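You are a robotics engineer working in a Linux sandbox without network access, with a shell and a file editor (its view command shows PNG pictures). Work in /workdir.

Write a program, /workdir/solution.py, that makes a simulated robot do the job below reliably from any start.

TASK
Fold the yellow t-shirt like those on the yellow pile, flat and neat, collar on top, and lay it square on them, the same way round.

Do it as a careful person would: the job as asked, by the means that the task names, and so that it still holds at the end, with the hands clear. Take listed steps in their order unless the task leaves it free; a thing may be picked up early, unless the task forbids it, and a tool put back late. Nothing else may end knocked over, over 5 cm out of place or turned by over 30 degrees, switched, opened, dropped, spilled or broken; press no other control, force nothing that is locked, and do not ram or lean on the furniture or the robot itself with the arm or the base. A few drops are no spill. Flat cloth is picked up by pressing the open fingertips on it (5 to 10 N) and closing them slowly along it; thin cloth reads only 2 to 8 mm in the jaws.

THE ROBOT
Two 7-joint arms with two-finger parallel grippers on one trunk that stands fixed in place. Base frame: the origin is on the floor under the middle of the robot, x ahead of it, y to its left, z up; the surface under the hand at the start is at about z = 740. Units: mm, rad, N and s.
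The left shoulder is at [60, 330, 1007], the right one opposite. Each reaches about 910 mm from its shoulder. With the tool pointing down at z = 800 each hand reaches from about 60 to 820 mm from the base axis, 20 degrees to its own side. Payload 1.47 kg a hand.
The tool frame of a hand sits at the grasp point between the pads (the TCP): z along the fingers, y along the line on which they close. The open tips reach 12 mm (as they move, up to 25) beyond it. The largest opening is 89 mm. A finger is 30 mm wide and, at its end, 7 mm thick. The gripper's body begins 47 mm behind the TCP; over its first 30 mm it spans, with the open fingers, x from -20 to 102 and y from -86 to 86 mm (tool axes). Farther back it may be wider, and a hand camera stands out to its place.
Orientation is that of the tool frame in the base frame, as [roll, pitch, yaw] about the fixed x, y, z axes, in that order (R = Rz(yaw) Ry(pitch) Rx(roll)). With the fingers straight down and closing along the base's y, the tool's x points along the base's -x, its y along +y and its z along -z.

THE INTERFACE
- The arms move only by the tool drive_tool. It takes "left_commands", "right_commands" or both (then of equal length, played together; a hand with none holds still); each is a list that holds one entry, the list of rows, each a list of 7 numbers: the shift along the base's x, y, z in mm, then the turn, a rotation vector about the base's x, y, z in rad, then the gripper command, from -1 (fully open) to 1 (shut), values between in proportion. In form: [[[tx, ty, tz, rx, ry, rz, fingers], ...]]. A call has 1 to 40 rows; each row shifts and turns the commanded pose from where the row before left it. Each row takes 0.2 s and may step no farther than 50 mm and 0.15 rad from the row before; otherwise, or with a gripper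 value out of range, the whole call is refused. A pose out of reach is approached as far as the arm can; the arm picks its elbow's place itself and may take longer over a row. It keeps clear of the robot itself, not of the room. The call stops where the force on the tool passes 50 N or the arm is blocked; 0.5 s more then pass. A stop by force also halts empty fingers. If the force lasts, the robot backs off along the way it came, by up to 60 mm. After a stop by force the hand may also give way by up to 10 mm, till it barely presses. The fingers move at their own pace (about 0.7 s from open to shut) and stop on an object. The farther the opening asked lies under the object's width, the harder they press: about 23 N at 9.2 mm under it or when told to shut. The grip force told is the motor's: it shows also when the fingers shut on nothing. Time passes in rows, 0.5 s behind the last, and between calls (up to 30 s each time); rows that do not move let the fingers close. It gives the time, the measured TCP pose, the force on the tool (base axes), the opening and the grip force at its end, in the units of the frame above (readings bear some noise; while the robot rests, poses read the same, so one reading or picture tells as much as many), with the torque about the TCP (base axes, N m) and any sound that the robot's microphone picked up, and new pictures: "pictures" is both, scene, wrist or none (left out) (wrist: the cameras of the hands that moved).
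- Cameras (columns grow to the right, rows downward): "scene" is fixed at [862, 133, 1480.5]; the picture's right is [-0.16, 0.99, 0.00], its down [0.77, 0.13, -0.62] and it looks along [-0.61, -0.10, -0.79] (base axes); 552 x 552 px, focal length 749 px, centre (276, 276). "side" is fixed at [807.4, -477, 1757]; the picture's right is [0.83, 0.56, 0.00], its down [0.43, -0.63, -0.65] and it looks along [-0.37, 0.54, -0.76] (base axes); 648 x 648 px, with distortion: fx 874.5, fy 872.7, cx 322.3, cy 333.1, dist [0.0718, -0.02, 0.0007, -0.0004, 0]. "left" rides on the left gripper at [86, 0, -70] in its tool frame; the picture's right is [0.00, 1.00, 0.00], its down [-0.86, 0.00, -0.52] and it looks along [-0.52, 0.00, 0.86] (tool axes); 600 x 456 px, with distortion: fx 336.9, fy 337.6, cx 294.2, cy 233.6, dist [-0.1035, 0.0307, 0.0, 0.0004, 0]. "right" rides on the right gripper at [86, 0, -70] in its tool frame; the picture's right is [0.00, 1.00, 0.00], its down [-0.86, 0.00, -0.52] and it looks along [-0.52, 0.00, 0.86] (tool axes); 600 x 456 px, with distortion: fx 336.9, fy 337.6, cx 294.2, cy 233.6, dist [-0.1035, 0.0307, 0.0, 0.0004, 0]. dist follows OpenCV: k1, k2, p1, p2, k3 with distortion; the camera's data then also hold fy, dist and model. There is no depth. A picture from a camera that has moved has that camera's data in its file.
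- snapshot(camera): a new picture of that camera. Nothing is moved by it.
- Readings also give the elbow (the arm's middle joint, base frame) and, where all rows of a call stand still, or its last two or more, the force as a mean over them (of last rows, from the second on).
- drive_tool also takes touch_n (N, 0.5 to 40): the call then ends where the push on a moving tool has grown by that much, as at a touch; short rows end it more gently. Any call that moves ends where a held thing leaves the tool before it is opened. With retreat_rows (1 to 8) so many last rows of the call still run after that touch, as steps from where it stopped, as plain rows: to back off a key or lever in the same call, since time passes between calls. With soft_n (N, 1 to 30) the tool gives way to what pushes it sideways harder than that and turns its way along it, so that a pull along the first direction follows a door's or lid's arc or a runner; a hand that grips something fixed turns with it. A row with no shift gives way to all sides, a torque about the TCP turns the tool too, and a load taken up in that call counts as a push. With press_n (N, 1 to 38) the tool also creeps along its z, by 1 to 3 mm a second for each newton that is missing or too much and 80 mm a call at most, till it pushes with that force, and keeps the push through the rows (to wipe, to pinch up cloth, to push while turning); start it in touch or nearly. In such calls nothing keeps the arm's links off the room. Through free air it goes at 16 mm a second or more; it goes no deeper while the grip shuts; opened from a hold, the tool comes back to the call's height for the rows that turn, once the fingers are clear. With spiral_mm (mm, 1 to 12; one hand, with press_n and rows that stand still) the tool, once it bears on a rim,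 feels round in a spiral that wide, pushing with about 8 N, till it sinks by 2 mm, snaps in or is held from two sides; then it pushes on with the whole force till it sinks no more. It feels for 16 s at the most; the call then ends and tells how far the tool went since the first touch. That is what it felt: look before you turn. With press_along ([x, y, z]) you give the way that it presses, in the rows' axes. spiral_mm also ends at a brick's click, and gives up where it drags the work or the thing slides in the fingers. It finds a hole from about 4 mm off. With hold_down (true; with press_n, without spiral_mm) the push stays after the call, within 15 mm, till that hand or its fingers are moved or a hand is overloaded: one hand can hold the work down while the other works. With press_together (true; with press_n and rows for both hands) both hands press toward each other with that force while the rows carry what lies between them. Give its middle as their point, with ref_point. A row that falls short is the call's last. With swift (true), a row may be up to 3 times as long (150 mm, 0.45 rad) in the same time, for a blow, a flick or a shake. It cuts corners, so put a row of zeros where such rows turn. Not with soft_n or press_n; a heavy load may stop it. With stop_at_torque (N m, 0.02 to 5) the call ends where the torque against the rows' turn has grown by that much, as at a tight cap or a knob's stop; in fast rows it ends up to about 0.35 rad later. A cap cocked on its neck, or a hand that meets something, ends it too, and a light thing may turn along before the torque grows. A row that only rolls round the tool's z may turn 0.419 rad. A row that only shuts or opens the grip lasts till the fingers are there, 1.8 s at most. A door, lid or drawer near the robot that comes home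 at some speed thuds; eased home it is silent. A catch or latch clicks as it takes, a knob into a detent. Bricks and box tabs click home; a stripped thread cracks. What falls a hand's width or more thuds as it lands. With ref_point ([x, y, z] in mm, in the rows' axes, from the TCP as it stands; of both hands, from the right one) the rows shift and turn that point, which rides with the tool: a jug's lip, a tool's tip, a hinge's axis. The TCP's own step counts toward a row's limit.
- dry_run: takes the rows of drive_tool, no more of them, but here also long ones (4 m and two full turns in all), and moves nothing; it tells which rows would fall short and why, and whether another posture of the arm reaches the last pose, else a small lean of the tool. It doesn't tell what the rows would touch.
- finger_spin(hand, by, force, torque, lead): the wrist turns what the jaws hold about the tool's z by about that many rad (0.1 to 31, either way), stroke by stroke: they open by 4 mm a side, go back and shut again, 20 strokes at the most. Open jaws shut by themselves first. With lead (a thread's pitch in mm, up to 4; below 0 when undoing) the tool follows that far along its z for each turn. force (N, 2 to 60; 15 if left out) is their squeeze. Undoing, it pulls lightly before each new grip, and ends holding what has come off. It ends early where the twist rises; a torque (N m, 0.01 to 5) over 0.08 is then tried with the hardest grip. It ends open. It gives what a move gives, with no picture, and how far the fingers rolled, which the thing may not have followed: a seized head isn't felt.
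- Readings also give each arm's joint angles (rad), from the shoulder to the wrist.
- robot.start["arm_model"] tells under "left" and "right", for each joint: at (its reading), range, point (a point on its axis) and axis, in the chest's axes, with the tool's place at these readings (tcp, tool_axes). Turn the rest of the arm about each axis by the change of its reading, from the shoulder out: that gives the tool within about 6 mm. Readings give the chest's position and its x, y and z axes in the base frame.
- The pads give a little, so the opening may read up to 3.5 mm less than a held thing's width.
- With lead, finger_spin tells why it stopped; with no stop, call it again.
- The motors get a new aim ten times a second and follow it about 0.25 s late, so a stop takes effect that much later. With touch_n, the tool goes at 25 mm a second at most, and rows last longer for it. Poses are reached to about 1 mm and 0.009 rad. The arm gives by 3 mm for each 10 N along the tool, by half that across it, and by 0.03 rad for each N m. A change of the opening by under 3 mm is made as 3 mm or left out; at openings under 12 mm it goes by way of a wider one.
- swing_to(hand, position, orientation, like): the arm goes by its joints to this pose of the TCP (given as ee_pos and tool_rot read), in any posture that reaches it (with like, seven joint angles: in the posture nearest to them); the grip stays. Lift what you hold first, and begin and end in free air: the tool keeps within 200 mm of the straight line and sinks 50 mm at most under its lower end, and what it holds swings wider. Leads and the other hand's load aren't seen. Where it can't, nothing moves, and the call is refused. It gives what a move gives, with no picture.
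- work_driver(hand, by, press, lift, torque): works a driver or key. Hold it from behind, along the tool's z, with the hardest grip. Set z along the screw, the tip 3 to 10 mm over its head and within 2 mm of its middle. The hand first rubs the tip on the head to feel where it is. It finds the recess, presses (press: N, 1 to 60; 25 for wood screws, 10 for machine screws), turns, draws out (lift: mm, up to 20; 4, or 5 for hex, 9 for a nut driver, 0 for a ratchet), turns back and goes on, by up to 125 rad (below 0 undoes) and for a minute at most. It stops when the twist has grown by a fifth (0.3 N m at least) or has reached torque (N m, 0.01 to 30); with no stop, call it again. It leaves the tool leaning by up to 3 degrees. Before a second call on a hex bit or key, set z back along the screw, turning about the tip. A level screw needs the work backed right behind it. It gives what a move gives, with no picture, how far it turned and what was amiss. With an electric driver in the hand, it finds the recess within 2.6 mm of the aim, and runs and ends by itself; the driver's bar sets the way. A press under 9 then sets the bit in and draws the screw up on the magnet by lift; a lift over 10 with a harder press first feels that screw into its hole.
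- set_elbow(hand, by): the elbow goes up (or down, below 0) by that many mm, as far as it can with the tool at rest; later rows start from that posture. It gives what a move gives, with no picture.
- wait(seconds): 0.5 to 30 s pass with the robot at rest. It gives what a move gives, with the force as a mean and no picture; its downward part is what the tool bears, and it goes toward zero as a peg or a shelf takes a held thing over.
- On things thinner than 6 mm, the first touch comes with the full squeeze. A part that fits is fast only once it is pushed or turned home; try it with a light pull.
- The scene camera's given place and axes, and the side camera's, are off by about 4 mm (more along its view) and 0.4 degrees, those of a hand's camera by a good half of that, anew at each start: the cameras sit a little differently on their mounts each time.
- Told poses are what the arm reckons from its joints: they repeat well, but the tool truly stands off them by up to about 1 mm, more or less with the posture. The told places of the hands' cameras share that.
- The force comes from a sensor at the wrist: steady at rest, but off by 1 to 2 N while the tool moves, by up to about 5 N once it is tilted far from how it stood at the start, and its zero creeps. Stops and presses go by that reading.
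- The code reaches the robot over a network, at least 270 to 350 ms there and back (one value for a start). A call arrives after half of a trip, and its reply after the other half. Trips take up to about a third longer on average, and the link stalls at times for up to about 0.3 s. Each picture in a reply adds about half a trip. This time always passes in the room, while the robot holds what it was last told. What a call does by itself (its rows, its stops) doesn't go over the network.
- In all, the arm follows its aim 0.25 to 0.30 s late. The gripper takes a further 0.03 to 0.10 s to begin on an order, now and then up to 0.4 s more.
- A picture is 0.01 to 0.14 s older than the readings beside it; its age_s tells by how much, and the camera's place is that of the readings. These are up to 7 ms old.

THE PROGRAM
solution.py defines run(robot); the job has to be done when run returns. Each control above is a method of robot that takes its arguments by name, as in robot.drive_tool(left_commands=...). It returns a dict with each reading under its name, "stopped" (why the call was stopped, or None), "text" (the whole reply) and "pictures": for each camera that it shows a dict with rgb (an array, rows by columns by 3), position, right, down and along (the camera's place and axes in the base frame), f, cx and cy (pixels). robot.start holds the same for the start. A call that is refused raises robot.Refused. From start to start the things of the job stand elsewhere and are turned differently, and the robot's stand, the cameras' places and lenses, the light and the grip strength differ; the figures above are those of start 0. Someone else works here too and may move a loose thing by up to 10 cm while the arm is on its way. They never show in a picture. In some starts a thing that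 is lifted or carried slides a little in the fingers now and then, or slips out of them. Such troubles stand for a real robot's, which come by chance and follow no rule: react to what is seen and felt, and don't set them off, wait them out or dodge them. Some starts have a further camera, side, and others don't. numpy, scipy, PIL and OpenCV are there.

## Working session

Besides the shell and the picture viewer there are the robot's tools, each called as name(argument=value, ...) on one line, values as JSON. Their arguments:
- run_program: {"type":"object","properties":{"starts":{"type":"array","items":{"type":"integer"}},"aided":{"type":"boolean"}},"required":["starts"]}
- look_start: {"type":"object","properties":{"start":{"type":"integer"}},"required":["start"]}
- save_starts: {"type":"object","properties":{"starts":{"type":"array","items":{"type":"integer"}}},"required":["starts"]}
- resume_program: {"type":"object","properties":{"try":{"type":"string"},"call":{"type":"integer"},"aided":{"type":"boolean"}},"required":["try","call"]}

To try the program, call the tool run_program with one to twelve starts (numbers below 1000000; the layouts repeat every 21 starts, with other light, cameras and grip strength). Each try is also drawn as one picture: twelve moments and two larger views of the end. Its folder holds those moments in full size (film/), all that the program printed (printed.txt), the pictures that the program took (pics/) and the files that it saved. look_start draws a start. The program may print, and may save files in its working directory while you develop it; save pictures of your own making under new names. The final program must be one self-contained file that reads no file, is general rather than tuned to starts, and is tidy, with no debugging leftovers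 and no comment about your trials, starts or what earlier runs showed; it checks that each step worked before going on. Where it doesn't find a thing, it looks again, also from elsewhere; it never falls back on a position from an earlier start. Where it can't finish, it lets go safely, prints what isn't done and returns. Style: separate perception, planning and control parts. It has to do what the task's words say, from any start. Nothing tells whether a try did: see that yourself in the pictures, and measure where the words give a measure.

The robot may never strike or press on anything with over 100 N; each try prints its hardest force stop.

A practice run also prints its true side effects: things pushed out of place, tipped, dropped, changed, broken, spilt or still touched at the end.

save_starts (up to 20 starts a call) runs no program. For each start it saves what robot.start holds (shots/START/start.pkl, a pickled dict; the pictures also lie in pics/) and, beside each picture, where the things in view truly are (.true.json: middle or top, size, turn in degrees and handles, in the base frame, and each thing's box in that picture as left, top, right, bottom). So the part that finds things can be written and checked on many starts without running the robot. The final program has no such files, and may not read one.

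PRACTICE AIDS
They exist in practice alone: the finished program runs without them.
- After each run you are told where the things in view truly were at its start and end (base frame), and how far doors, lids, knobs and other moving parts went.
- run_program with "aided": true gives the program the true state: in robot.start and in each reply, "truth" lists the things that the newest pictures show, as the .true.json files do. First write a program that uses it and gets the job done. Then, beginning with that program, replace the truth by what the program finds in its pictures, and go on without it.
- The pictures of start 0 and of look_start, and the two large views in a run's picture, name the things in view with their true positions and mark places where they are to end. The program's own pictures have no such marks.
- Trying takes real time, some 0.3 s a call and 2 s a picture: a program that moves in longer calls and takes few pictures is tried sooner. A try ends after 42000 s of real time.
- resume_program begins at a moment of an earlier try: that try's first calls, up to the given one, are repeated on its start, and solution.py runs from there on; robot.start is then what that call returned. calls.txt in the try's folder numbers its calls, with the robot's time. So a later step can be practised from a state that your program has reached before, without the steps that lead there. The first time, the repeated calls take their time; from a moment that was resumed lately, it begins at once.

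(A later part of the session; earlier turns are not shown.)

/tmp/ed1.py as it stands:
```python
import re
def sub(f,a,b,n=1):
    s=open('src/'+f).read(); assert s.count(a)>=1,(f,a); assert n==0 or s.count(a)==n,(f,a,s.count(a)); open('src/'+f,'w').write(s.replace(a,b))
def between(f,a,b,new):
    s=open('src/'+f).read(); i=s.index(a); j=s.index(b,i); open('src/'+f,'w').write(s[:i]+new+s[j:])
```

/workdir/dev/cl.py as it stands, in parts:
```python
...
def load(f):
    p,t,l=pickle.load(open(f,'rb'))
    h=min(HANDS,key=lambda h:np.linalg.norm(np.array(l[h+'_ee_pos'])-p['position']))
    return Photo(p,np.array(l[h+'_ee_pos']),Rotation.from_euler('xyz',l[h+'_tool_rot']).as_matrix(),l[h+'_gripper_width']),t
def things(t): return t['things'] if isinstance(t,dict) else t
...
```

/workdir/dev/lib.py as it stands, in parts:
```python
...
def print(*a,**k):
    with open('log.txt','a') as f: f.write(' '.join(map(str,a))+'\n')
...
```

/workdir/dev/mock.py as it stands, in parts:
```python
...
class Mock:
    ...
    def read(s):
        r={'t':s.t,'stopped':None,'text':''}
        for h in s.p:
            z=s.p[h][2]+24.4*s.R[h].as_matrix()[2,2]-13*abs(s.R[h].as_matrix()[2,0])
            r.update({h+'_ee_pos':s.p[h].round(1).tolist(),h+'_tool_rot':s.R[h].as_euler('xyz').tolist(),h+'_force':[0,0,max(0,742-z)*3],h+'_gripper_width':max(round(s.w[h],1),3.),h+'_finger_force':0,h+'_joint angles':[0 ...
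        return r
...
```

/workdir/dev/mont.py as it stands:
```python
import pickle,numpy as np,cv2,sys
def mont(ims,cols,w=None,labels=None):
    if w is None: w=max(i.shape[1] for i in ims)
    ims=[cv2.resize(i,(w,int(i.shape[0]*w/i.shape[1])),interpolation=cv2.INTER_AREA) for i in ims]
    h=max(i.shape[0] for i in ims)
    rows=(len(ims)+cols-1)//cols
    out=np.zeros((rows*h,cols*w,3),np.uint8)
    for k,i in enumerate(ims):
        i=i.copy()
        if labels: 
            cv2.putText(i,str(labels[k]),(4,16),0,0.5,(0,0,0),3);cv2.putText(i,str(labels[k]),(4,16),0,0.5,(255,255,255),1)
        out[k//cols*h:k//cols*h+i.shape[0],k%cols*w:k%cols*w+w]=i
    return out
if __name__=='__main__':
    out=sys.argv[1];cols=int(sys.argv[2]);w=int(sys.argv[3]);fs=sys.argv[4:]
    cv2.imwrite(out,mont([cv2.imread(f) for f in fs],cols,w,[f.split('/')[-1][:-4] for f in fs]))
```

```bash
cd /workdir; cat dev/top.py; cat dev/v7.py dev/x_common.py dev/xb.sh dev/build.sh dev/sum.sh; ls; ls runs 2>/dev/null | tail -5; sed -n 275,292p src/c_plan.py
```

```text
"""top.py run_start... : close view of the packet on the pile with truth"""
exec(open('dev/cl.py').read())
ims=[];lab=[]
for d in sys.argv[1:]:
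    d='runs/'+d;T,_=world(d);txt=open(d+'/log.txt').read().split('\n')
    for i,l in enumerate(txt):
        if not re.match(r'\s*> lies_on_pile',l): continue
        f=next(x.split()[2] for x in txt[i:] if 'snap' in x);ph,t=load(f'{d}/{f}.pkl')
        j=max(k for k in range(i) if '> find_pile' in txt[k]);g=next(x.split()[2] for x in txt[j:] if 'snap' in x)
        pile=find_piles(load(f'{d}/{g}.pkl')[0],T)[0]
        s=[x for x in things(t or []) if 'school' in x['name']]
        H=PILE_HEIGHT+PACKET_HEIGHT;view=ph.top_view(H)
        bows=[b.sum()*4 for b in blobs(morphed(view.red&T.top,cv2.MORPH_CLOSE,3),300)]
        tops=[(np.round(pile.local(x.origin)),round(float(np.degrees(np.angle(x.turn/pile.turn))),1)) for x in find_piles(ph,T,H)]
        print(d[5:],f,'bows',bows,tops,'over',[overhang(ph,T,pile,a) for a in (0,5,10,15)],'eye',np.round(pile.local(complex(*ph.eye[:2]))),s and s[0]['top_z'])
        rim=np.append(box(PILE_HALF),PILE_HALF)
        ims.append(draw(ph,pile,150+150j,1.3,[(pile.world(rim),(255,255,255))],h=70,dots=[complex(*q[:2]) for q in s[0]['own_corners']+[s[0]['neck']]+s[0]['corners']] if s else []));lab.append(d[5:]+' '+f[:3])
cv2.imwrite('view/a.png',mont(ims,5,380,lab))
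def variant(robot):
    P.update(rounds=10, halt=True)
    lop=Job.lies_on_pile
    def lies(s):
        r=lop(s); truth_line(s); return r
    Job.lies_on_pile=lies
def truth_line(job):
    t=job.arms.robot.snapshot(camera="scene").get("truth") or []
    t=t["things"] if isinstance(t,dict) else t
    for x in t:
        if "school" in x["name"]:
            loc=lambda q:_short(complex(job.plan.pile.local(complex(*q[:2]))))
            note("TRUTH corners",*[loc(q) for q in x["corners"]],"own",*[loc(q) for q in x["own_corners"]],"neck",loc(x["neck"]),"top",float(x["top_z"]))
def side_views(job):
    pile=job.plan.pile
    for hand in HANDS:
        other=[h for h in HANDS if h!=hand][0]
        with suppress(Setback):
            d=unit(pile.origin-SHOULDERS[hand])
            job.arms.travel({other:rest_pose(other),hand:Pose(pile.origin-d*130,130.,d,d*1.0)},WIDE_OPEN)
            job.arms.photo(hand)
def resumed(robot,meant,rounds):
    job=Job(robot); job.meant=meant; job.passes=["shoulders"]
    job.near=meant.frame.world(-150j) if meant else job.near
    job.repeat(job.advance,rounds)
    truth_line(job)
    return job
cd /workdir; cat dev/x_common.py $1 > /tmp/variant.py; bash dev/build.sh /tmp/variant.py
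#!/bin/bash
cd /workdir
if [ "$1" = final ]; then cat src/[a-e]_*.py > solution.py; else cat src/[a-e]_*.py dev/hooks.py $1 > solution.py; fi
python -m py_compile solution.py && wc -l solution.py
for d in $(ls -d runs/$1_start* | sort -V); do echo -n "${d##*start}: "; grep -E "variant|^ *way |^ *tips |^form|^ *folds|^ *delivery|!! (take|spread|fold|deliver|let_go|look|fetch|find_pile|push)|> fetch|^ *push |^ *home |^ *top |Error" $d/log.txt | grep -v "snap" | sed -E 's/^ +//; s/way //; s/shoulders/sh/; s/delivery /d/; s/folds /f/; s/left/L/; s/right/R/; s/Setback//; s/([0-9]\.[0-9])[0-9]+/\1/g; s/the shirt has been //; s/^form$/|/; s/^form/|/; s/; the commanded.*//; s/a move was stopped: stopped in//; s/F\[\(([-0-9]+),([-0-9]+)\) ([-0-9]+)\]/@\3/g; s/ None//' | tr '\n' ';' | cut -c1-${2:-520}; echo " $(grep -oE 't=[0-9.]+/[0-9]+' $d/log.txt | tail -1)"; done
__pycache__
dev
pics
runs
shots
solution.py
src
start0
view
018_start13
018_start16
018_start2
018_start7
018_start8
    def stance(choices):
        """The cost and the best pose for each hand out of its options, with the arms clear of each other."""
        if len(choices) == 1:
            (hand, (poses, _, cost)), = choices.items()
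            return cost[0], {hand: poses[0]}
        (lefts, a, cost_a), (rights, b, cost_b) = choices["left"], choices["right"]
        gaps = cdist(a.reshape(-1, 3), b.reshape(-1, 3)).reshape(*a.shape[:2], *b.shape[:2]) - RADII[:, None, None] - RADII
        cost = cost_a[:, None] + cost_b + penalty(-gaps.min((1, 3)), -60, -22)
        i, j = np.unravel_index(np.argmin(cost), cost.shape)
        return cost[i, j], {"left": lefts[i], "right": rights[j]}

    def pinch(self, points, ridges, height=0.0, askew=1.3):
        """The cost and the stance of pinching up pleats, with the cameras on the sides that the ridges point to."""
        turns, tilts = (a.ravel() for a in np.meshgrid(BEARINGS[np.abs(np.angle(BEARINGS)) < askew + 0.1],
                                                       [-0.2, 0.0, 0.2, 0.35, 0.5, 0.65, 0.8]))
        cost = (turns.imag / 0.7) ** 2 + ((tilts - 0.3) / 0.9) ** 2
        return self.stance({hand: self.options(hand, Pose(point, height, ridges[hand] * turns, ridges[hand] * turns * tilts),
                                               cost + 0.5 * penalty(-self.table.margin(point), -35, -14))
```

```bash
cd /workdir; python dev/top.py 018_start1 018_start7 018_start16
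```

```text
018_start1 p40_right bows [np.int64(1280)] [] over [np.float64(308.0), np.float64(0.0), np.float64(0.0), np.float64(0.0)] eye (4+17j) 821.0
018_start7 p35_right bows [np.int64(1288), np.int64(348)] [] over [np.float64(228.0), np.float64(0.0), np.float64(0.0), np.float64(0.0)] eye 2j 821.0
018_start16 p37_right bows [np.int64(1324), np.int64(956), np.int64(476), np.int64(380), np.int64(352), np.int64(332)] [] over [np.float64(40.0), np.float64(0.0), np.float64(0.0), np.float64(0.0)] eye (1+0j) 823.0
```

View /workdir/view/a.png

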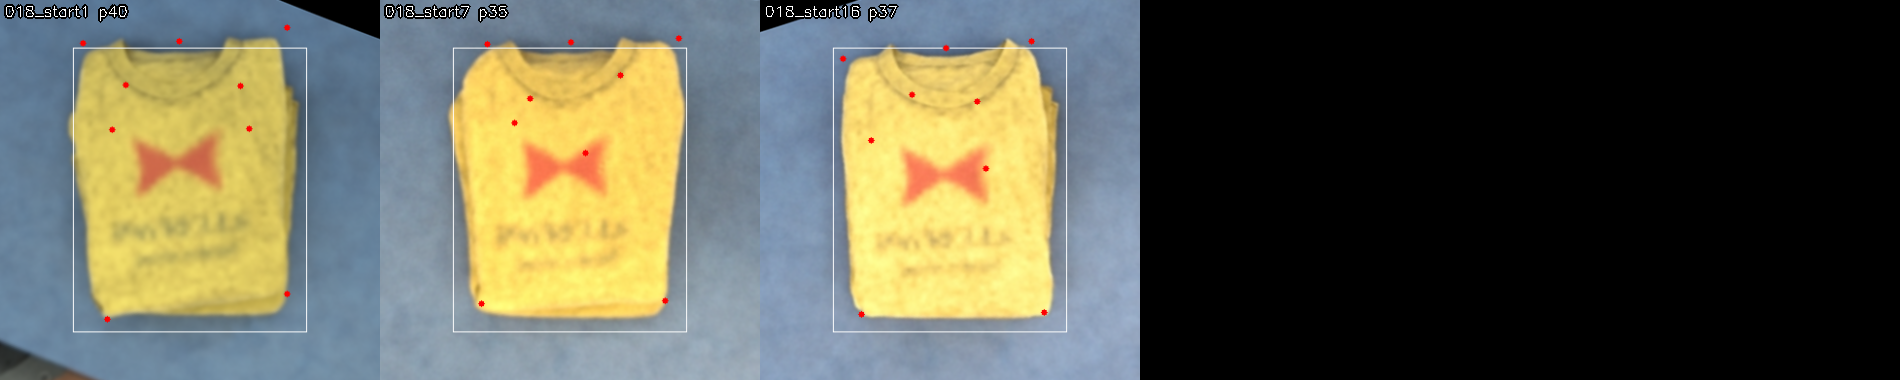

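```bash
cd /workdir; grep -hE "TRUTH|^ *offs|^ *top" runs/018_start{1,7,16}/log.txt; cat dev/cl.py; cat dev/hooks.py | head -80
```

```text
offs 432.26 [-10 -6 -4 0 1 1 1 0]
offs 426.72 [-4 -3 -2 3 3 4 2 1] [-10 -12 -12 -8 -8 -6 -5 -6]
offs 201.41 [-4 -2 0 2 5 7 8 11] [-6 -7 -7 -9 -12 -11 -11 -12]
TRUTH corners (77,128) (-85,116) (-65,-102) (77,-82) own (-51,83) (40,83) (47,49) (-62,47) neck (-8,117) top 821.00
offs 433.45 [-8 -5 -7 -6 -5 -3 -3 -4]
offs 435.30 [-7 -5 -5 -4 -4 -1 1 2] [-7 -6 -7 -8 -9 -9 -8 -11]
offs 201.24 [-6 -6 -5 -7 -7 -9 -10 -11] [-6 -4 -3 -2 -3 -2 -3 0]
  top (-1,29) 3.94 [184.00 4.00 0.00 0.00]
TRUTH corners (86,120) (-65,115) (-70,-90) (75,-88) own (-32,72) (40,91) (-44,53) (12,29) neck (1,117) top 821.00
offs 432.12 [-9 -4 -3 1 2 1 -1 -3]
offs 433.37 [-9 -4 -3 1 3 3 2 0] [-9 -5 -3 -2 -2 -3 -6 -7]
offs 201.57 [-7 -6 -4 -2 -1 -1 0 3] [-7 -5 -4 -3 -3 -5 -4 -4]
  top (1,23) 2.05 [40.00 0.00 0.00 0.00]
TRUTH corners (65,118) (-85,104) (-70,-99) (74,-97) own (-30,75) (22,70) (28,17) (-62,39) neck (-3,112) top 823.00
"""shared loader for offline work on a run's looks"""
import sys,pickle,glob,time,re
sys.path.insert(0,'dev')
exec(''.join(open(f).read() for f in sorted(glob.glob('src/[a-c]_*.py'))))
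from mont import mont
def note(*a): pass
def load(f):
    p,t,l=pickle.load(open(f,'rb'))
    h=min(HANDS,key=lambda h:np.linalg.norm(np.array(l[h+'_ee_pos'])-p['position']))
    return Photo(p,np.array(l[h+'_ee_pos']),Rotation.from_euler('xyz',l[h+'_tool_rot']).as_matrix(),l[h+'_gripper_width']),t
def things(t): return t['things'] if isinstance(t,dict) else t
def looks(d):
    groups=[];ind=None
    for l in open(d+'/log.txt'):
        i=len(l)-len(l.lstrip())
        if ind is not None and i<=ind: ind=None
        if re.match(r'\s*> (look|inspect|lies_on_pile)\b',l) and ind is None: groups.append([]);ind=i
        elif ind is not None and 'snap' in l: groups[-1].append(d+'/'+l.split()[2]+'.pkl')
    return groups
def world(d):
    T=Table();pile=None
    for f in sorted(glob.glob(d+'/p0[1-5]*.pkl')):
        p=load(f)[0];T.add(p.top_view(0))
        if p.eye[2]<1230 and pile is None: pile=(find_piles(p,T)+[None])[0]
    return T,pile
def cloth(d,k,W=None):
    T,pile=W or world(d);ph=[load(f)[0] for f in looks(d)[k]]
    for p in ph: T.add(p.top_view(0))
    return Cloth(ph,T,pile),ph
def draw(ph,F,half,s,lines=(),dots=(),c0=0,h=4):
    L=c0+np.arange(-half.real,half.real,1/s)[None,:]+1j*np.arange(half.imag,-half.imag,-1/s)[:,None]
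    im=cv2.remap(ph.rgb,ph.pixels(in_space(F.world(L),h)),None,cv2.INTER_CUBIC).clip(0,255).astype(np.uint8)[...,::-1].copy()
    px=lambda z:np.stack([(F.local(z)-c0+half).real*s,(-(F.local(z)-c0)+half*1).imag*s],-1).round().astype(np.int32)
    for l,col in lines: cv2.polylines(im,[px(l)],False,col,1)
    for z in dots: cv2.circle(im,tuple(map(int,px(z))),3,(0,0,255),-1)
    return im
def cached():
    out={}
    for n,(v,t,f) in pickle.load(open('/tmp/looks.pkl','rb')).items():
        c=Cloth.__new__(Cloth);c.__dict__.update(v);c.mask=np.unpackbits(v['mask'])[:MAP.size].reshape(MAP_SHAPE)>0;c.depths=depth_in(c.mask);c.tree=cKDTree(pairs(c.outline));out[n]=(c,t,f)
    return out

# ---------------- development tracing (not part of the final program)
import pickle, time, traceback, functools
np.set_printoptions(precision=1, suppress=True, linewidth=200)
_t0 = time.time(); _depth = [0]; _n = [0]; _calls = [0]
def _short(v):
    if isinstance(v, (complex, np.complexfloating)): return f"({v.real:.2f},{v.imag:.2f})" if abs(v) < 3 else f"({v.real:.0f},{v.imag:.0f})"
    if isinstance(v, (float, np.floating)): return f"{v:.2f}"
    if isinstance(v, Pose): return f"P[{_short(complex(v.point))} h{v.height:.0f} yaw{np.degrees(np.angle(v.yaw)):.0f} lean{abs(v.lean):.2f}@{np.degrees(np.angle(v.lean)):.0f}]"
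    if isinstance(v, Frame) and np.ndim(v.origin) == 0: return f"F[{_short(complex(v.origin))} {np.degrees(np.angle(v.turn)):.0f}]"
    if isinstance(v, dict): return "{" + " ".join(f"{str(k)[:1]}:{_short(x)}" for k, x in v.items()) + "}"
    if isinstance(v, (list, tuple)): return "[" + " ".join(_short(x) for x in v[:8]) + "]"
    if isinstance(v, np.ndarray): return _short(list(v)) if v.size <= 8 and v.ndim == 1 else (_short(v.item()) if v.ndim == 0 else f"arr{v.shape}")
    if isinstance(v, (str, int, bool, type(None), np.integer, np.bool_)): return str(v)
    return type(v).__name__
def note(*a):
    with open("log.txt", "a") as f: f.write("  " * _depth[0] + " ".join(map(_short, a)) + "\n")
class _Robot:
    def __init__(s, r): s._r = r; s.start = r.start; s.Refused = r.Refused; s.last = r.start
    def __getattr__(s, name):
        def call(**kw):
            _calls[0] += 1
            r = getattr(s._r, name)(**kw)
            if name == "snapshot":
                _n[0] += 1; cam = kw["camera"]
                pickle.dump((r["pictures"][cam], r.get("truth"), {k: v for k, v in s.last.items() if k not in ("pictures", "truth")}), open(f"p{_n[0]:02d}_{cam}.pkl", "wb"))
                t = r.get("truth") or []
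                t = t["things"] if isinstance(t, dict) else t
                note(f"#{_calls[0]} snap p{_n[0]:02d}_{cam}", *[f"open={x.get('lies_open')}" for x in t if "school" in x["name"]])
            elif "t" in r:
                s.last = r
                n = max([len(v[0]) for k, v in kw.items() if k.endswith("commands")] + [0])
                odd = [l for l in r["text"].split("\n") if any(w in l for w in ("short", "sound", "heard", "reach", "clear"))]
                note(f"#{_calls[0]} {name[:5]}{n} t={r['t']:.1f}/{time.time()-_t0:.0f}", *[f"{h[0]}:{np.array(r[h+'_ee_pos'])}F{np.array(r[h+'_force'])}w{r[h+'_gripper_width']} J{np.array(r[h+'_joint angles'])[[2,4,5,6]]} ey{r[h+'_elbow'][1]:.0f}" for h in HANDS if h + "_commands" in kw or kw.get("hand") == h], "STOP " + str(r["stopped"]) if r["stopped"] else "", " ".join(odd)[:300])
            return r
        return call
def _traced(f, label):
    @functools.wraps(f)
    def g(s, *a, **k):
        note(">", label, *a, *[f"{x}={_short(y)}" for x, y in k.items()]); _depth[0] += 1
        try: r = f(s, *a, **k)
        except Exception as e:
            note("!!", label, repr(e)); raise
        finally: _depth[0] -= 1
        if r is not None and not isinstance(r, (Photo, Cloth)): note("<", label, r)
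        return r
    return g
for _k, _f in list(vars(Job).items()):
    if callable(_f) and not _k.startswith("_") and not isinstance(_f, staticmethod) and _k not in ("photo_of", "holds", "inset", "pile_in", "hover", "far_tips", "next_folds", "advance", "lay", "repeat", "slide_pile"): setattr(Job, _k, _traced(_f, _k))
_run = run
def run(robot):
    key = int(abs(robot.start["left_ee_pos"][0] * 10 + robot.start["right_ee_pos"][1] * 10))
    if "variant" in globals(): variant(robot)
    try: _run(_Robot(robot))
    except Exception: note(traceback.format_exc()); print("EXC", traceback.format_exc()[-160:])
_STARTS = np.array([[401, 231, 1080, 443, -136, 998], [379, 101, 1090, 358, -160, 1088], [547, 342, 1029, 442, -138, 1001], [420, 193, 1037, 426, -180, 1047], [408, 494, 1028, 462, 25, 1088], [420, 194, 1034, 438, -148, 1031], [346, 407, 1105, 459, 59, 1032], [355, 164, 1091, 451, -101, 1050], [478, 430, 1000, 382, -82, 1059], [424, 510, 1106, 462, 22, 1012], [348, 483, 1100, 463, 21, 1087], [416, 487, 1094, 462, -22, 1059], [404, 449, 1105, 388, 46, 1093], [420, 193, 1062, 432, -165, 1028], [432, 482, 1048, 389, 43, 1049], [384, 516, 1074, 461, 41, 1013], [390, 250, 1105, 378, -100, 1092], [528, 10, 1041, 449, -452, 1001], [459, 59, 1007, 476, -460, 1065], [396, 473, 1088, 463, 10, 1065]])
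def layout(robot):
    return int(np.argmin(np.abs(_STARTS - (list(robot.start["left_ee_pos"]) + list(robot.start["right_ee_pos"]))).sum(1)))
```

```bash
cd /workdir; python - <<'E'
exec(open('dev/cl.py').read())
for d,f in (('018_start1','p41_scene'),('018_start7','p36_scene'),('018_start16','p38_scene')):
    g=sorted(glob.glob(f'runs/{d}/p*_scene.pkl'))[0]
    p,t,l=pickle.load(open(g,'rb'))
    for x in things(t):
        if 'school' in x['name'] or 'pile' in x['name'] or 'shirt' in x['name']: print(d,x)
E
grep -n -A40 "> deliver" runs/018_start7/log.txt | cut -c1-330
```

```text
018_start1 {'name': 'yellow school t-shirt', 'centre': [478.0, -324.0, 798.0], 'corners': [[620.0, -353.0, 783.0], [548.0, -208.0, 784.0], [353.0, -308.0, 805.0], [425.0, -432.0, 803.0]], 'top_z': 821.0, 'own_corners': [[530.0, -252.0, 787.0], [564.0, -336.0, 794.0], [535.0, -355.0, 808.0], [493.0, -255.0, 799.0]], 'lies_open': 0.26, 'neck': [578.0, -278.0, 775.0]}
018_start1 {'name': 'folded yellow t-shirt', 'centre': [474.0, -332.0, 771.0], 'size': [189.0, 229.0, 21.0], 'yaw': -69.0, 'tilt': 0, 'foot_top_z': [761.0, 782.0]}
018_start7 {'name': 'yellow school t-shirt', 'centre': [580.0, -247.0, 798.0], 'corners': [[711.0, -296.0, 786.0], [661.0, -153.0, 785.0], [464.0, -210.0, 812.0], [509.0, -348.0, 805.0]], 'top_z': 821.0, 'own_corners': [[630.0, -198.0, 804.0], [669.0, -261.0, 788.0], [608.0, -192.0, 803.0], [602.0, -253.0, 801.0]], 'lies_open': 0.26, 'neck': [682.0, -216.0, 777.0]}
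018_start7 {'name': 'folded yellow t-shirt', 'centre': [571.0, -250.0, 771.0], 'size': [189.0, 229.0, 21.0], 'yaw': -73.0, 'tilt': 0, 'foot_top_z': [761.0, 782.0]}
018_start16 {'name': 'yellow school t-shirt', 'centre': [519.0, -201.0, 798.0], 'corners': [[634.0, -277.0, 784.0], [630.0, -127.0, 782.0], [427.0, -128.0, 811.0], [419.0, -272.0, 813.0]], 'top_z': 823.0, 'own_corners': [[598.0, -180.0, 794.0], [589.0, -231.0, 797.0], [536.0, -234.0, 812.0], [564.0, -145.0, 808.0]], 'lies_open': 0.25, 'neck': [633.0, -209.0, 782.0]}
018_start16 {'name': 'folded yellow t-shirt', 'centre': [521.0, -201.0, 771.0], 'size': [189.0, 229.0, 21.0], 'yaw': -95.0, 'tilt': 0, 'foot_top_z': [761.0, 782.0]}
018_start16 {'name': 'folded yellow t-shirt', 'centre': [519.0, -214.0, 750.0], 'size': [189.0, 229.0, 21.0], 'yaw': -97.0, 'tilt': 0, 'foot_top_z': [738.0, 762.0]}
191:> deliver Form
192-  delivery 1.30
193-  > take {l:P[(498,167) h0 yaw89 lean0.20@-91] r:P[(498,49) h0 yaw-91 lean0.20@89]} 44.00 20.00
194-    #124 drive15 t=305.3/1465 l:[470.  182.6 936.5]F[0.  0.7 0. ]w43.6 J[0.1 0.3 0.9 1.7] ey321 r:[475.2  23.1 937.1]F[ 0.6 -0.4 -0.4]w44.0 J[1.7 1.  1.3 1.6] ey-118  
195-    #125 swing0 t=306.7/1466 r:[475.1  23.7 936.5]F[ 0.6 -0.3 -0.4]w44.0 J[1.6 1.1 1.4 1.6] ey-95  
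196-    swivel 192.90
197-    #126 set_e0 t=308.5/1467 r:[475.   25.  936.9]F[ 0.6 -0.3 -0.5]w44.0 J[2.2 0.5 1.  1.9] ey-213  right hand out of reach, approached as far as the arm can: row 1
198-    swivel 64.43
199-    #127 drive2 t=310.6/1469 l:[499.2 171.6 878.1]F[ 0.   0.6 -0.2]w43.6 J[0.1 0.3 0.8 1.7] ey312 r:[496.9  45.6 876. ]F[ 0.6 -0.4 -0.3]w44.0 J[2.3 0.7 0.9 1.8] ey-165  
200-    #128 snap p31_left open=0.24
201-    #129 snap p32_right open=0.24
202-    #130 drive2 t=313.8/1473 l:[497.2 172.  830.7]F[-0.2  0.6  0. ]w43.6 J[0.1 0.3 0.6 1.6] ey308 r:[499.   43.5 832.6]F[ 0.6 -0.2 -0.3]w44.0 J[2.3 0.8 0.9 1.7] ey-148  
203-    #131 drive5 t=316.6/1483 l:[498.2 171.  786.9]F[0.  0.5 0.2]w43.6 J[0.1 0.3 0.5 1.6] ey303 r:[498.   43.3 786.3]F[ 0.5 -0.2 -0.2]w44.0 J[2.4 0.9 0.8 1.7] ey-134  
204-    #132 drive12 t=326.2/1614 l:[499.2 171.1 772.5]F[-1.2  0.9  5.9]w8.4 J[0.1 0.3 0.5 1.6] ey302 r:[499.5  44.6 774.3]F[-0.3 -0.2  6.1]w8.0 J[2.4 0.9 0.8 1.6] ey-129  
205-  #133 drive28 t=332.8/1694 l:[ 670.8 -142.3 1017.8]F[ 0.7 -0.6 -0.2]w6.8 J[ 0.2 -0.   0.5  1.9] ey220 r:[ 712.8 -265.5 1014.7]F[-0.6  1.7  0.7]w7.2 J[2.2 0.6 1.4 1.1] ey-226  
206-  > pile_moved
207-    #134 snap p33_left open=0.1
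208-    #135 snap p34_right open=0.09
209-    piles [(2,5)]
210-  < pile_moved False
211-  #136 drive21 t=339.3/1799 l:[ 489.3 -203.6  832.7]F[ 0.6 -0.3  0.1]w6.4 J[0.2 0.  0.6 2.1] ey172 r:[ 521.9 -328.2  831.2]F[0.3 0.7 0.3]w7.2 J[2.  0.6 0.7 0.8] ey-259  
212-  #137 drive3 t=340.9/1820 l:[ 472.8 -210.9  833.5]F[-0.1  0.7 -0.2]w33.6 J[0.2 0.  0.6 2.1] ey171 r:[ 506.1 -332.5  831.6]F[ 0.6 -0.2  0.1]w34.4 J[2.  0.6 0.6 0.8] ey-271  
213-  #138 drive6 t=343.8/1838 l:[ 443.4 -219.5  942.1]F[-0.2  0.9  0.2]w33.6 J[0.2 0.  0.8 2.2] ey191 r:[ 477.2 -343.   941. ]F[ 0.5 -0.3 -0.1]w34.4 J[ 2.1 -0.3  0.9  1.5] ey-432  
214-< deliver True
215-> lies_on_pile
216-  #139 drive14 t=347.5/1840 l:[ 357.8  330.7 1146.1]F[0.3 0.6 0.3]w88.8 J[-0.2 -0.2  1.6  0.2] ey399 r:[ 512.9 -258.4 1085.3]F[ 1.3 -1.3  0.1]w88.8 J[ 2.3 -0.6  1.1  0.4] ey-472  
217-  #140 swing0 t=351.1/1843 r:[ 513.5 -258.3 1084.6]F[ 1.1 -1.1  0. ]w88.8 J[ 0.  0.  1. -0.] ey-335  
218-  #141 drive1 t=352.2/1844 r:[ 513.7 -258.1 1084.7]F[ 1.3 -0.9  0.2]w88.8 J[ 0.  0.  1. -0.] ey-335  
219-  #142 snap p35_right open=0.26
220-  #143 drive3 t=354.4/1846 l:[ 358.   329.9 1145.9]F[0.2 0.7 0. ]w88.8 J[-0.2 -0.2  1.6  0.2] ey399 r:[ 513.4 -259.2 1215.3]F[ 1.2 -1.1  0.1]w88.8 J[ 0.   0.   1.4 -0. ] ey-332  
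221-  #144 drive1 t=355.5/1847 r:[ 513.4 -259.2 1215.3]F[ 1.2 -0.9  0.1]w88.8 J[ 0.   0.   1.4 -0. ] ey-332  
222-  #145 snap p36_right open=0.26
223-  top (-1,29) 3.94 [184.00 4.00 0.00 0.00]
224-< lies_on_pile True
225-#146 snap p37_scene open=0.26
226-TRUTH corners (86,120) (-65,115) (-70,-90) (75,-88) own (-32,72) (40,91) (-44,53) (12,29) neck (1,117) top 821.00
227-> return_pile
228-< return_pile True
```

```bash
cd /workdir; cat dev/tr.py; python dev/tr.py 018_start1 018_start7 018_start16 018_start2; cat dev/fin.py
```

```text
"""tr.py run_start... : true corners at each look in the frame of the last flat form"""
exec(open('dev/cl.py').read())
for d in sys.argv[1:]:
    d='runs/'+d;F=None;last=None;print(d)
    for l in open(d+'/log.txt'):
        if 'snap' in l: last=l.split()[2]
        m=re.match(r'form F\[\((-?\d+),(-?\d+)\) (-?\d+)\] (.*)',l)
        if m:
            s=[x for x in things(pickle.load(open(f'{d}/{last}.pkl','rb'))[1]) if 'school' in x['name']][0]
            c=[complex(*q[:2]) for q in s['own_corners']];n=complex(*s['neck'][:2])
            if m[4].endswith('{}') or F is None: F=Frame(complex(int(m[1]),int(m[2])),np.exp(1j*np.radians(int(m[3]))))
            f=lambda z:f'({F.local(z).real:.0f},{F.local(z).imag:.0f})'
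            print('  ',f(complex(int(m[1]),int(m[2]))),m[3],m[4],'| neck',f(n),'hem',f(c[0]),f(c[1]),'sleeve',f(c[2]),f(c[3]),'top',s['top_z'],'z',[q[2] for q in s['own_corners']])
runs/018_start1
   (0,0) 83 429.91 {} | neck (-1,-8) hem (163,-420) (-147,-423) sleeve (-160,-112) (175,-118) top 767.0 z [742.0, 746.0, 741.0, 741.0]
   (0,0) 83 432.26 [1] | neck (-4,-6) hem (10,-420) (-146,-423) sleeve (-160,-111) (56,-75) top 771.0 z [756.0, 748.0, 741.0, 758.0]
   (0,0) 83 426.72 [1, -1] | neck (-4,-6) hem (34,-416) (-8,-416) sleeve (-31,-93) (58,-77) top 774.0 z [765.0, 756.0, 752.0, 760.0]
   (0,0) 83 201.41 [1, -1] | neck (-6,-3) hem (18,10) (-20,-7) sleeve (-29,-86) (61,-68) top 781.0 z [742.0, 744.0, 749.0, 752.0]
runs/018_start7
   (0,-0) 92 433.32 {} | neck (-7,-9) hem (144,-428) (-155,-428) sleeve (-235,-109) (188,-116) top 762.0 z [744.0, 752.0, 748.0, 742.0]
   (0,-0) 92 433.45 [1] | neck (-8,-8) hem (-11,-426) (-156,-428) sleeve (-235,-109) (-17,-107) top 778.0 z [756.0, 752.0, 748.0, 759.0]
   (0,-0) 92 435.30 [1, -1] | neck (-8,-9) hem (27,-422) (-10,-421) sleeve (52,-97) (-5,-112) top 777.0 z [749.0, 758.0, 765.0, 758.0]
   (0,-0) 92 201.24 [1, -1] | neck (-7,-6) hem (33,6) (2,2) sleeve (53,-75) (-8,-103) top 781.0 z [742.0, 742.0, 756.0, 756.0]
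runs/018_start16
   (0,0) 82 432.13 {} | neck (-3,-14) hem (158,-434) (-157,-428) sleeve (-174,-143) (188,-123) top 765.0 z [749.0, 750.0, 741.0, 741.0]
   (0,0) 82 432.12 [1] | neck (-5,-11) hem (-6,-431) (-157,-428) sleeve (-174,-143) (48,-89) top 773.0 z [755.0, 751.0, 741.0, 755.0]
   (0,0) 82 433.37 [1, -1] | neck (-5,-12) hem (12,-430) (-10,-425) sleeve (-28,-112) (48,-91) top 778.0 z [756.0, 761.0, 748.0, 756.0]
   (0,0) 82 201.57 [1, -1] | neck (-6,-8) hem (1,8) (-24,-18) sleeve (-27,-108) (50,-85) top 782.0 z [742.0, 743.0, 748.0, 749.0]
runs/018_start2
   (0,0) 83 425.67 {} | neck (-4,-13) hem (147,-428) (-156,-433) sleeve (-171,-117) (184,-115) top 764.0 z [742.0, 749.0, 741.0, 741.0]
   (0,0) 83 433.97 [1] | neck (-4,-13) hem (-2,-430) (-154,-433) sleeve (-171,-118) (39,-87) top 771.0 z [756.0, 749.0, 741.0, 751.0]
   (0,0) 83 435.79 [1, -1] | neck (-3,-14) hem (-2,-433) (14,-427) sleeve (-43,-85) (40,-88) top 775.0 z [749.0, 767.0, 752.0, 749.0]
"""fin.py dirs... : every look of the packet and the inspection, close up"""
exec(open('dev/cl.py').read())
ims=[];lab=[]
for d in sys.argv[2:]:
    d='runs/'+d;W=world(d);L=looks(d)
    for k in map(int,sys.argv[1].split(',')):
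        if not -len(L)<=k<len(L) or not L[k]: continue
        ph,t=load(L[k][0]);s=[x for x in things(t or []) if 'school' in x['name']]
        c,_=cloth(d,k,W);rim=np.append(box(PILE_HALF),PILE_HALF)
        if ph.eye[2]<1230: ims.append(draw(ph,W[1],170+170j,1.4,[(W[1].world(rim),(255,255,255))],h=58,dots=[complex(*q[:2]) for q in s[0]['own_corners']+[s[0]['neck']]] if s else []))
        else: ims.append(draw(ph,Frame(c.middle,-1j),238+238j,1.,h=10))
        lab.append(d[5:]+f' {k}')
cv2.imwrite('view/a.png',mont(ims,4,476,lab))
```

```bash
cd /workdir; bash dev/sum.sh 018 700; cat dev/show.py; ls /tmp/looks.pkl /tmp/ed1.py
```

```text
1: |;tips 0.3 @-90 150.2;|;hem 25.9 @-173;|;sh 3.1 @82;|;hem 2.2 @82;| @83 429.9 {};f[0.4 0.0];| @83 432.2 [1];f[0.0];| @83 426.7 [1, -1];f[1.3];| @83 201.4 [1, -1];d1.2;> fetch [(472,-330) (519,-311) (426,-349)] 41.0;|;tips 0.1 @-98 202.0;|;tips 0.4 @-112 170.8;
 t=549.7/2987
2: |;tips 0.6 @-90 144.6;|;hem 25.7 @-165;|;sh 4.9 @82;|;hem 2.9 @82;| @83 425.6 {};f[0.6 0.1];| @83 433.9 [1];f[0.1];| @83 435.7 [1, -1];f[1.7];|;> fetch arr(11,);|;tips 0.3 @-98 186.0;|;sh 3.3 @82;
 t=482.7/2426
7: |;tips 0.3 @-90 150.5;|;hem 25.8 @-173;|;sh 3.9 @90;| @92 433.3 {};f[0.2 0.2];| @92 433.4 [1];f[0.2];| @92 435.3 [1, -1];f[1.3];| @92 201.2 [1, -1];d1.3;top (-1,29) 3.9 [184.0 4.0 0.0 0.0];
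 t=355.5/1847
8: |;tips 1.1 @-90 145.8;|;hem 26.1 @-173;|;sh 4.8 @82;|;hem 3.0 @90;| @91 434.2 {};f[0.4 0.2];|;hem 3.5 @90;|;tips 1.1 @-90 163.4;|;hem 2.9 @90;|;sh 3.8 @82;| @82 424.4 {};f[0.9 0.1];
 t=496.1/2377
13: |;tips 0.1 @-90 151.5;|;tips 0.2 @-98 149.1;|;sh 25.3 @15;| @13 430.3 {};hem 2.9 @90;|;sh 2.5 @90;| @89 426.5 {};f[0.4 0.0];| @89 430.1 [1];f[0.0];|;hem 3.1 @98;|;sh 3.0 @90;|;hem 1.9 @90;
 t=498.2/2478
16: |;!! take ('a pinch took no cloth');!! spread ('a pinch took no cloth');|;tips 0.1 @-98 144.6;|;hem 25.6 @-173;|;sh 4.9 @82;| @82 432.1 {};f[0.6 0.1];| @82 432.1 [1];f[0.1];| @82 433.3 [1, -1];f[1.2];| @82 201.5 [1, -1];d1.0;top (1,23) 2.0 [40.0 0.0 0.0 0.0];
 t=363.2/1987
"""show.py cols width half names... : cached looks as top views"""
exec(open('dev/cl.py').read())
C=pickle.load(open('/tmp/looks.pkl','rb'));cols,w,H=map(int,sys.argv[1:4]);ims=[];lab=[]
for n in sys.argv[4:]:
    v,t,f=C[n];F=Frame(v['middle'],-1j)
    im=draw(load(f[0])[0],F,H+1j*H,w/2/H,dots=[complex(*q[:2]) for q in t['own_corners']+[t['neck']]] if t else [])
    ims.append(im);lab.append(n+(f" {t['lies_open']}" if t else ''))
cv2.imwrite('view/a.png',mont(ims,cols,w,lab))
/tmp/ed1.py
/tmp/looks.pkl
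```

```bash
cd /workdir; python dev/show.py 4 470 300 018/13/5 018/13/6 018/13/7 018/13/8 018/8/4 018/8/5 018/2/7 018/2/8; cat /tmp/ed1.py | head -20
```

```text
import re
def sub(f,a,b,n=1):
    s=open('src/'+f).read(); assert s.count(a)>=1,(f,a); assert n==0 or s.count(a)==n,(f,a,s.count(a)); open('src/'+f,'w').write(s.replace(a,b))
def between(f,a,b,new):
    s=open('src/'+f).read(); i=s.index(a); j=s.index(b,i); open('src/'+f,'w').write(s[:i]+new+s[j:])
```

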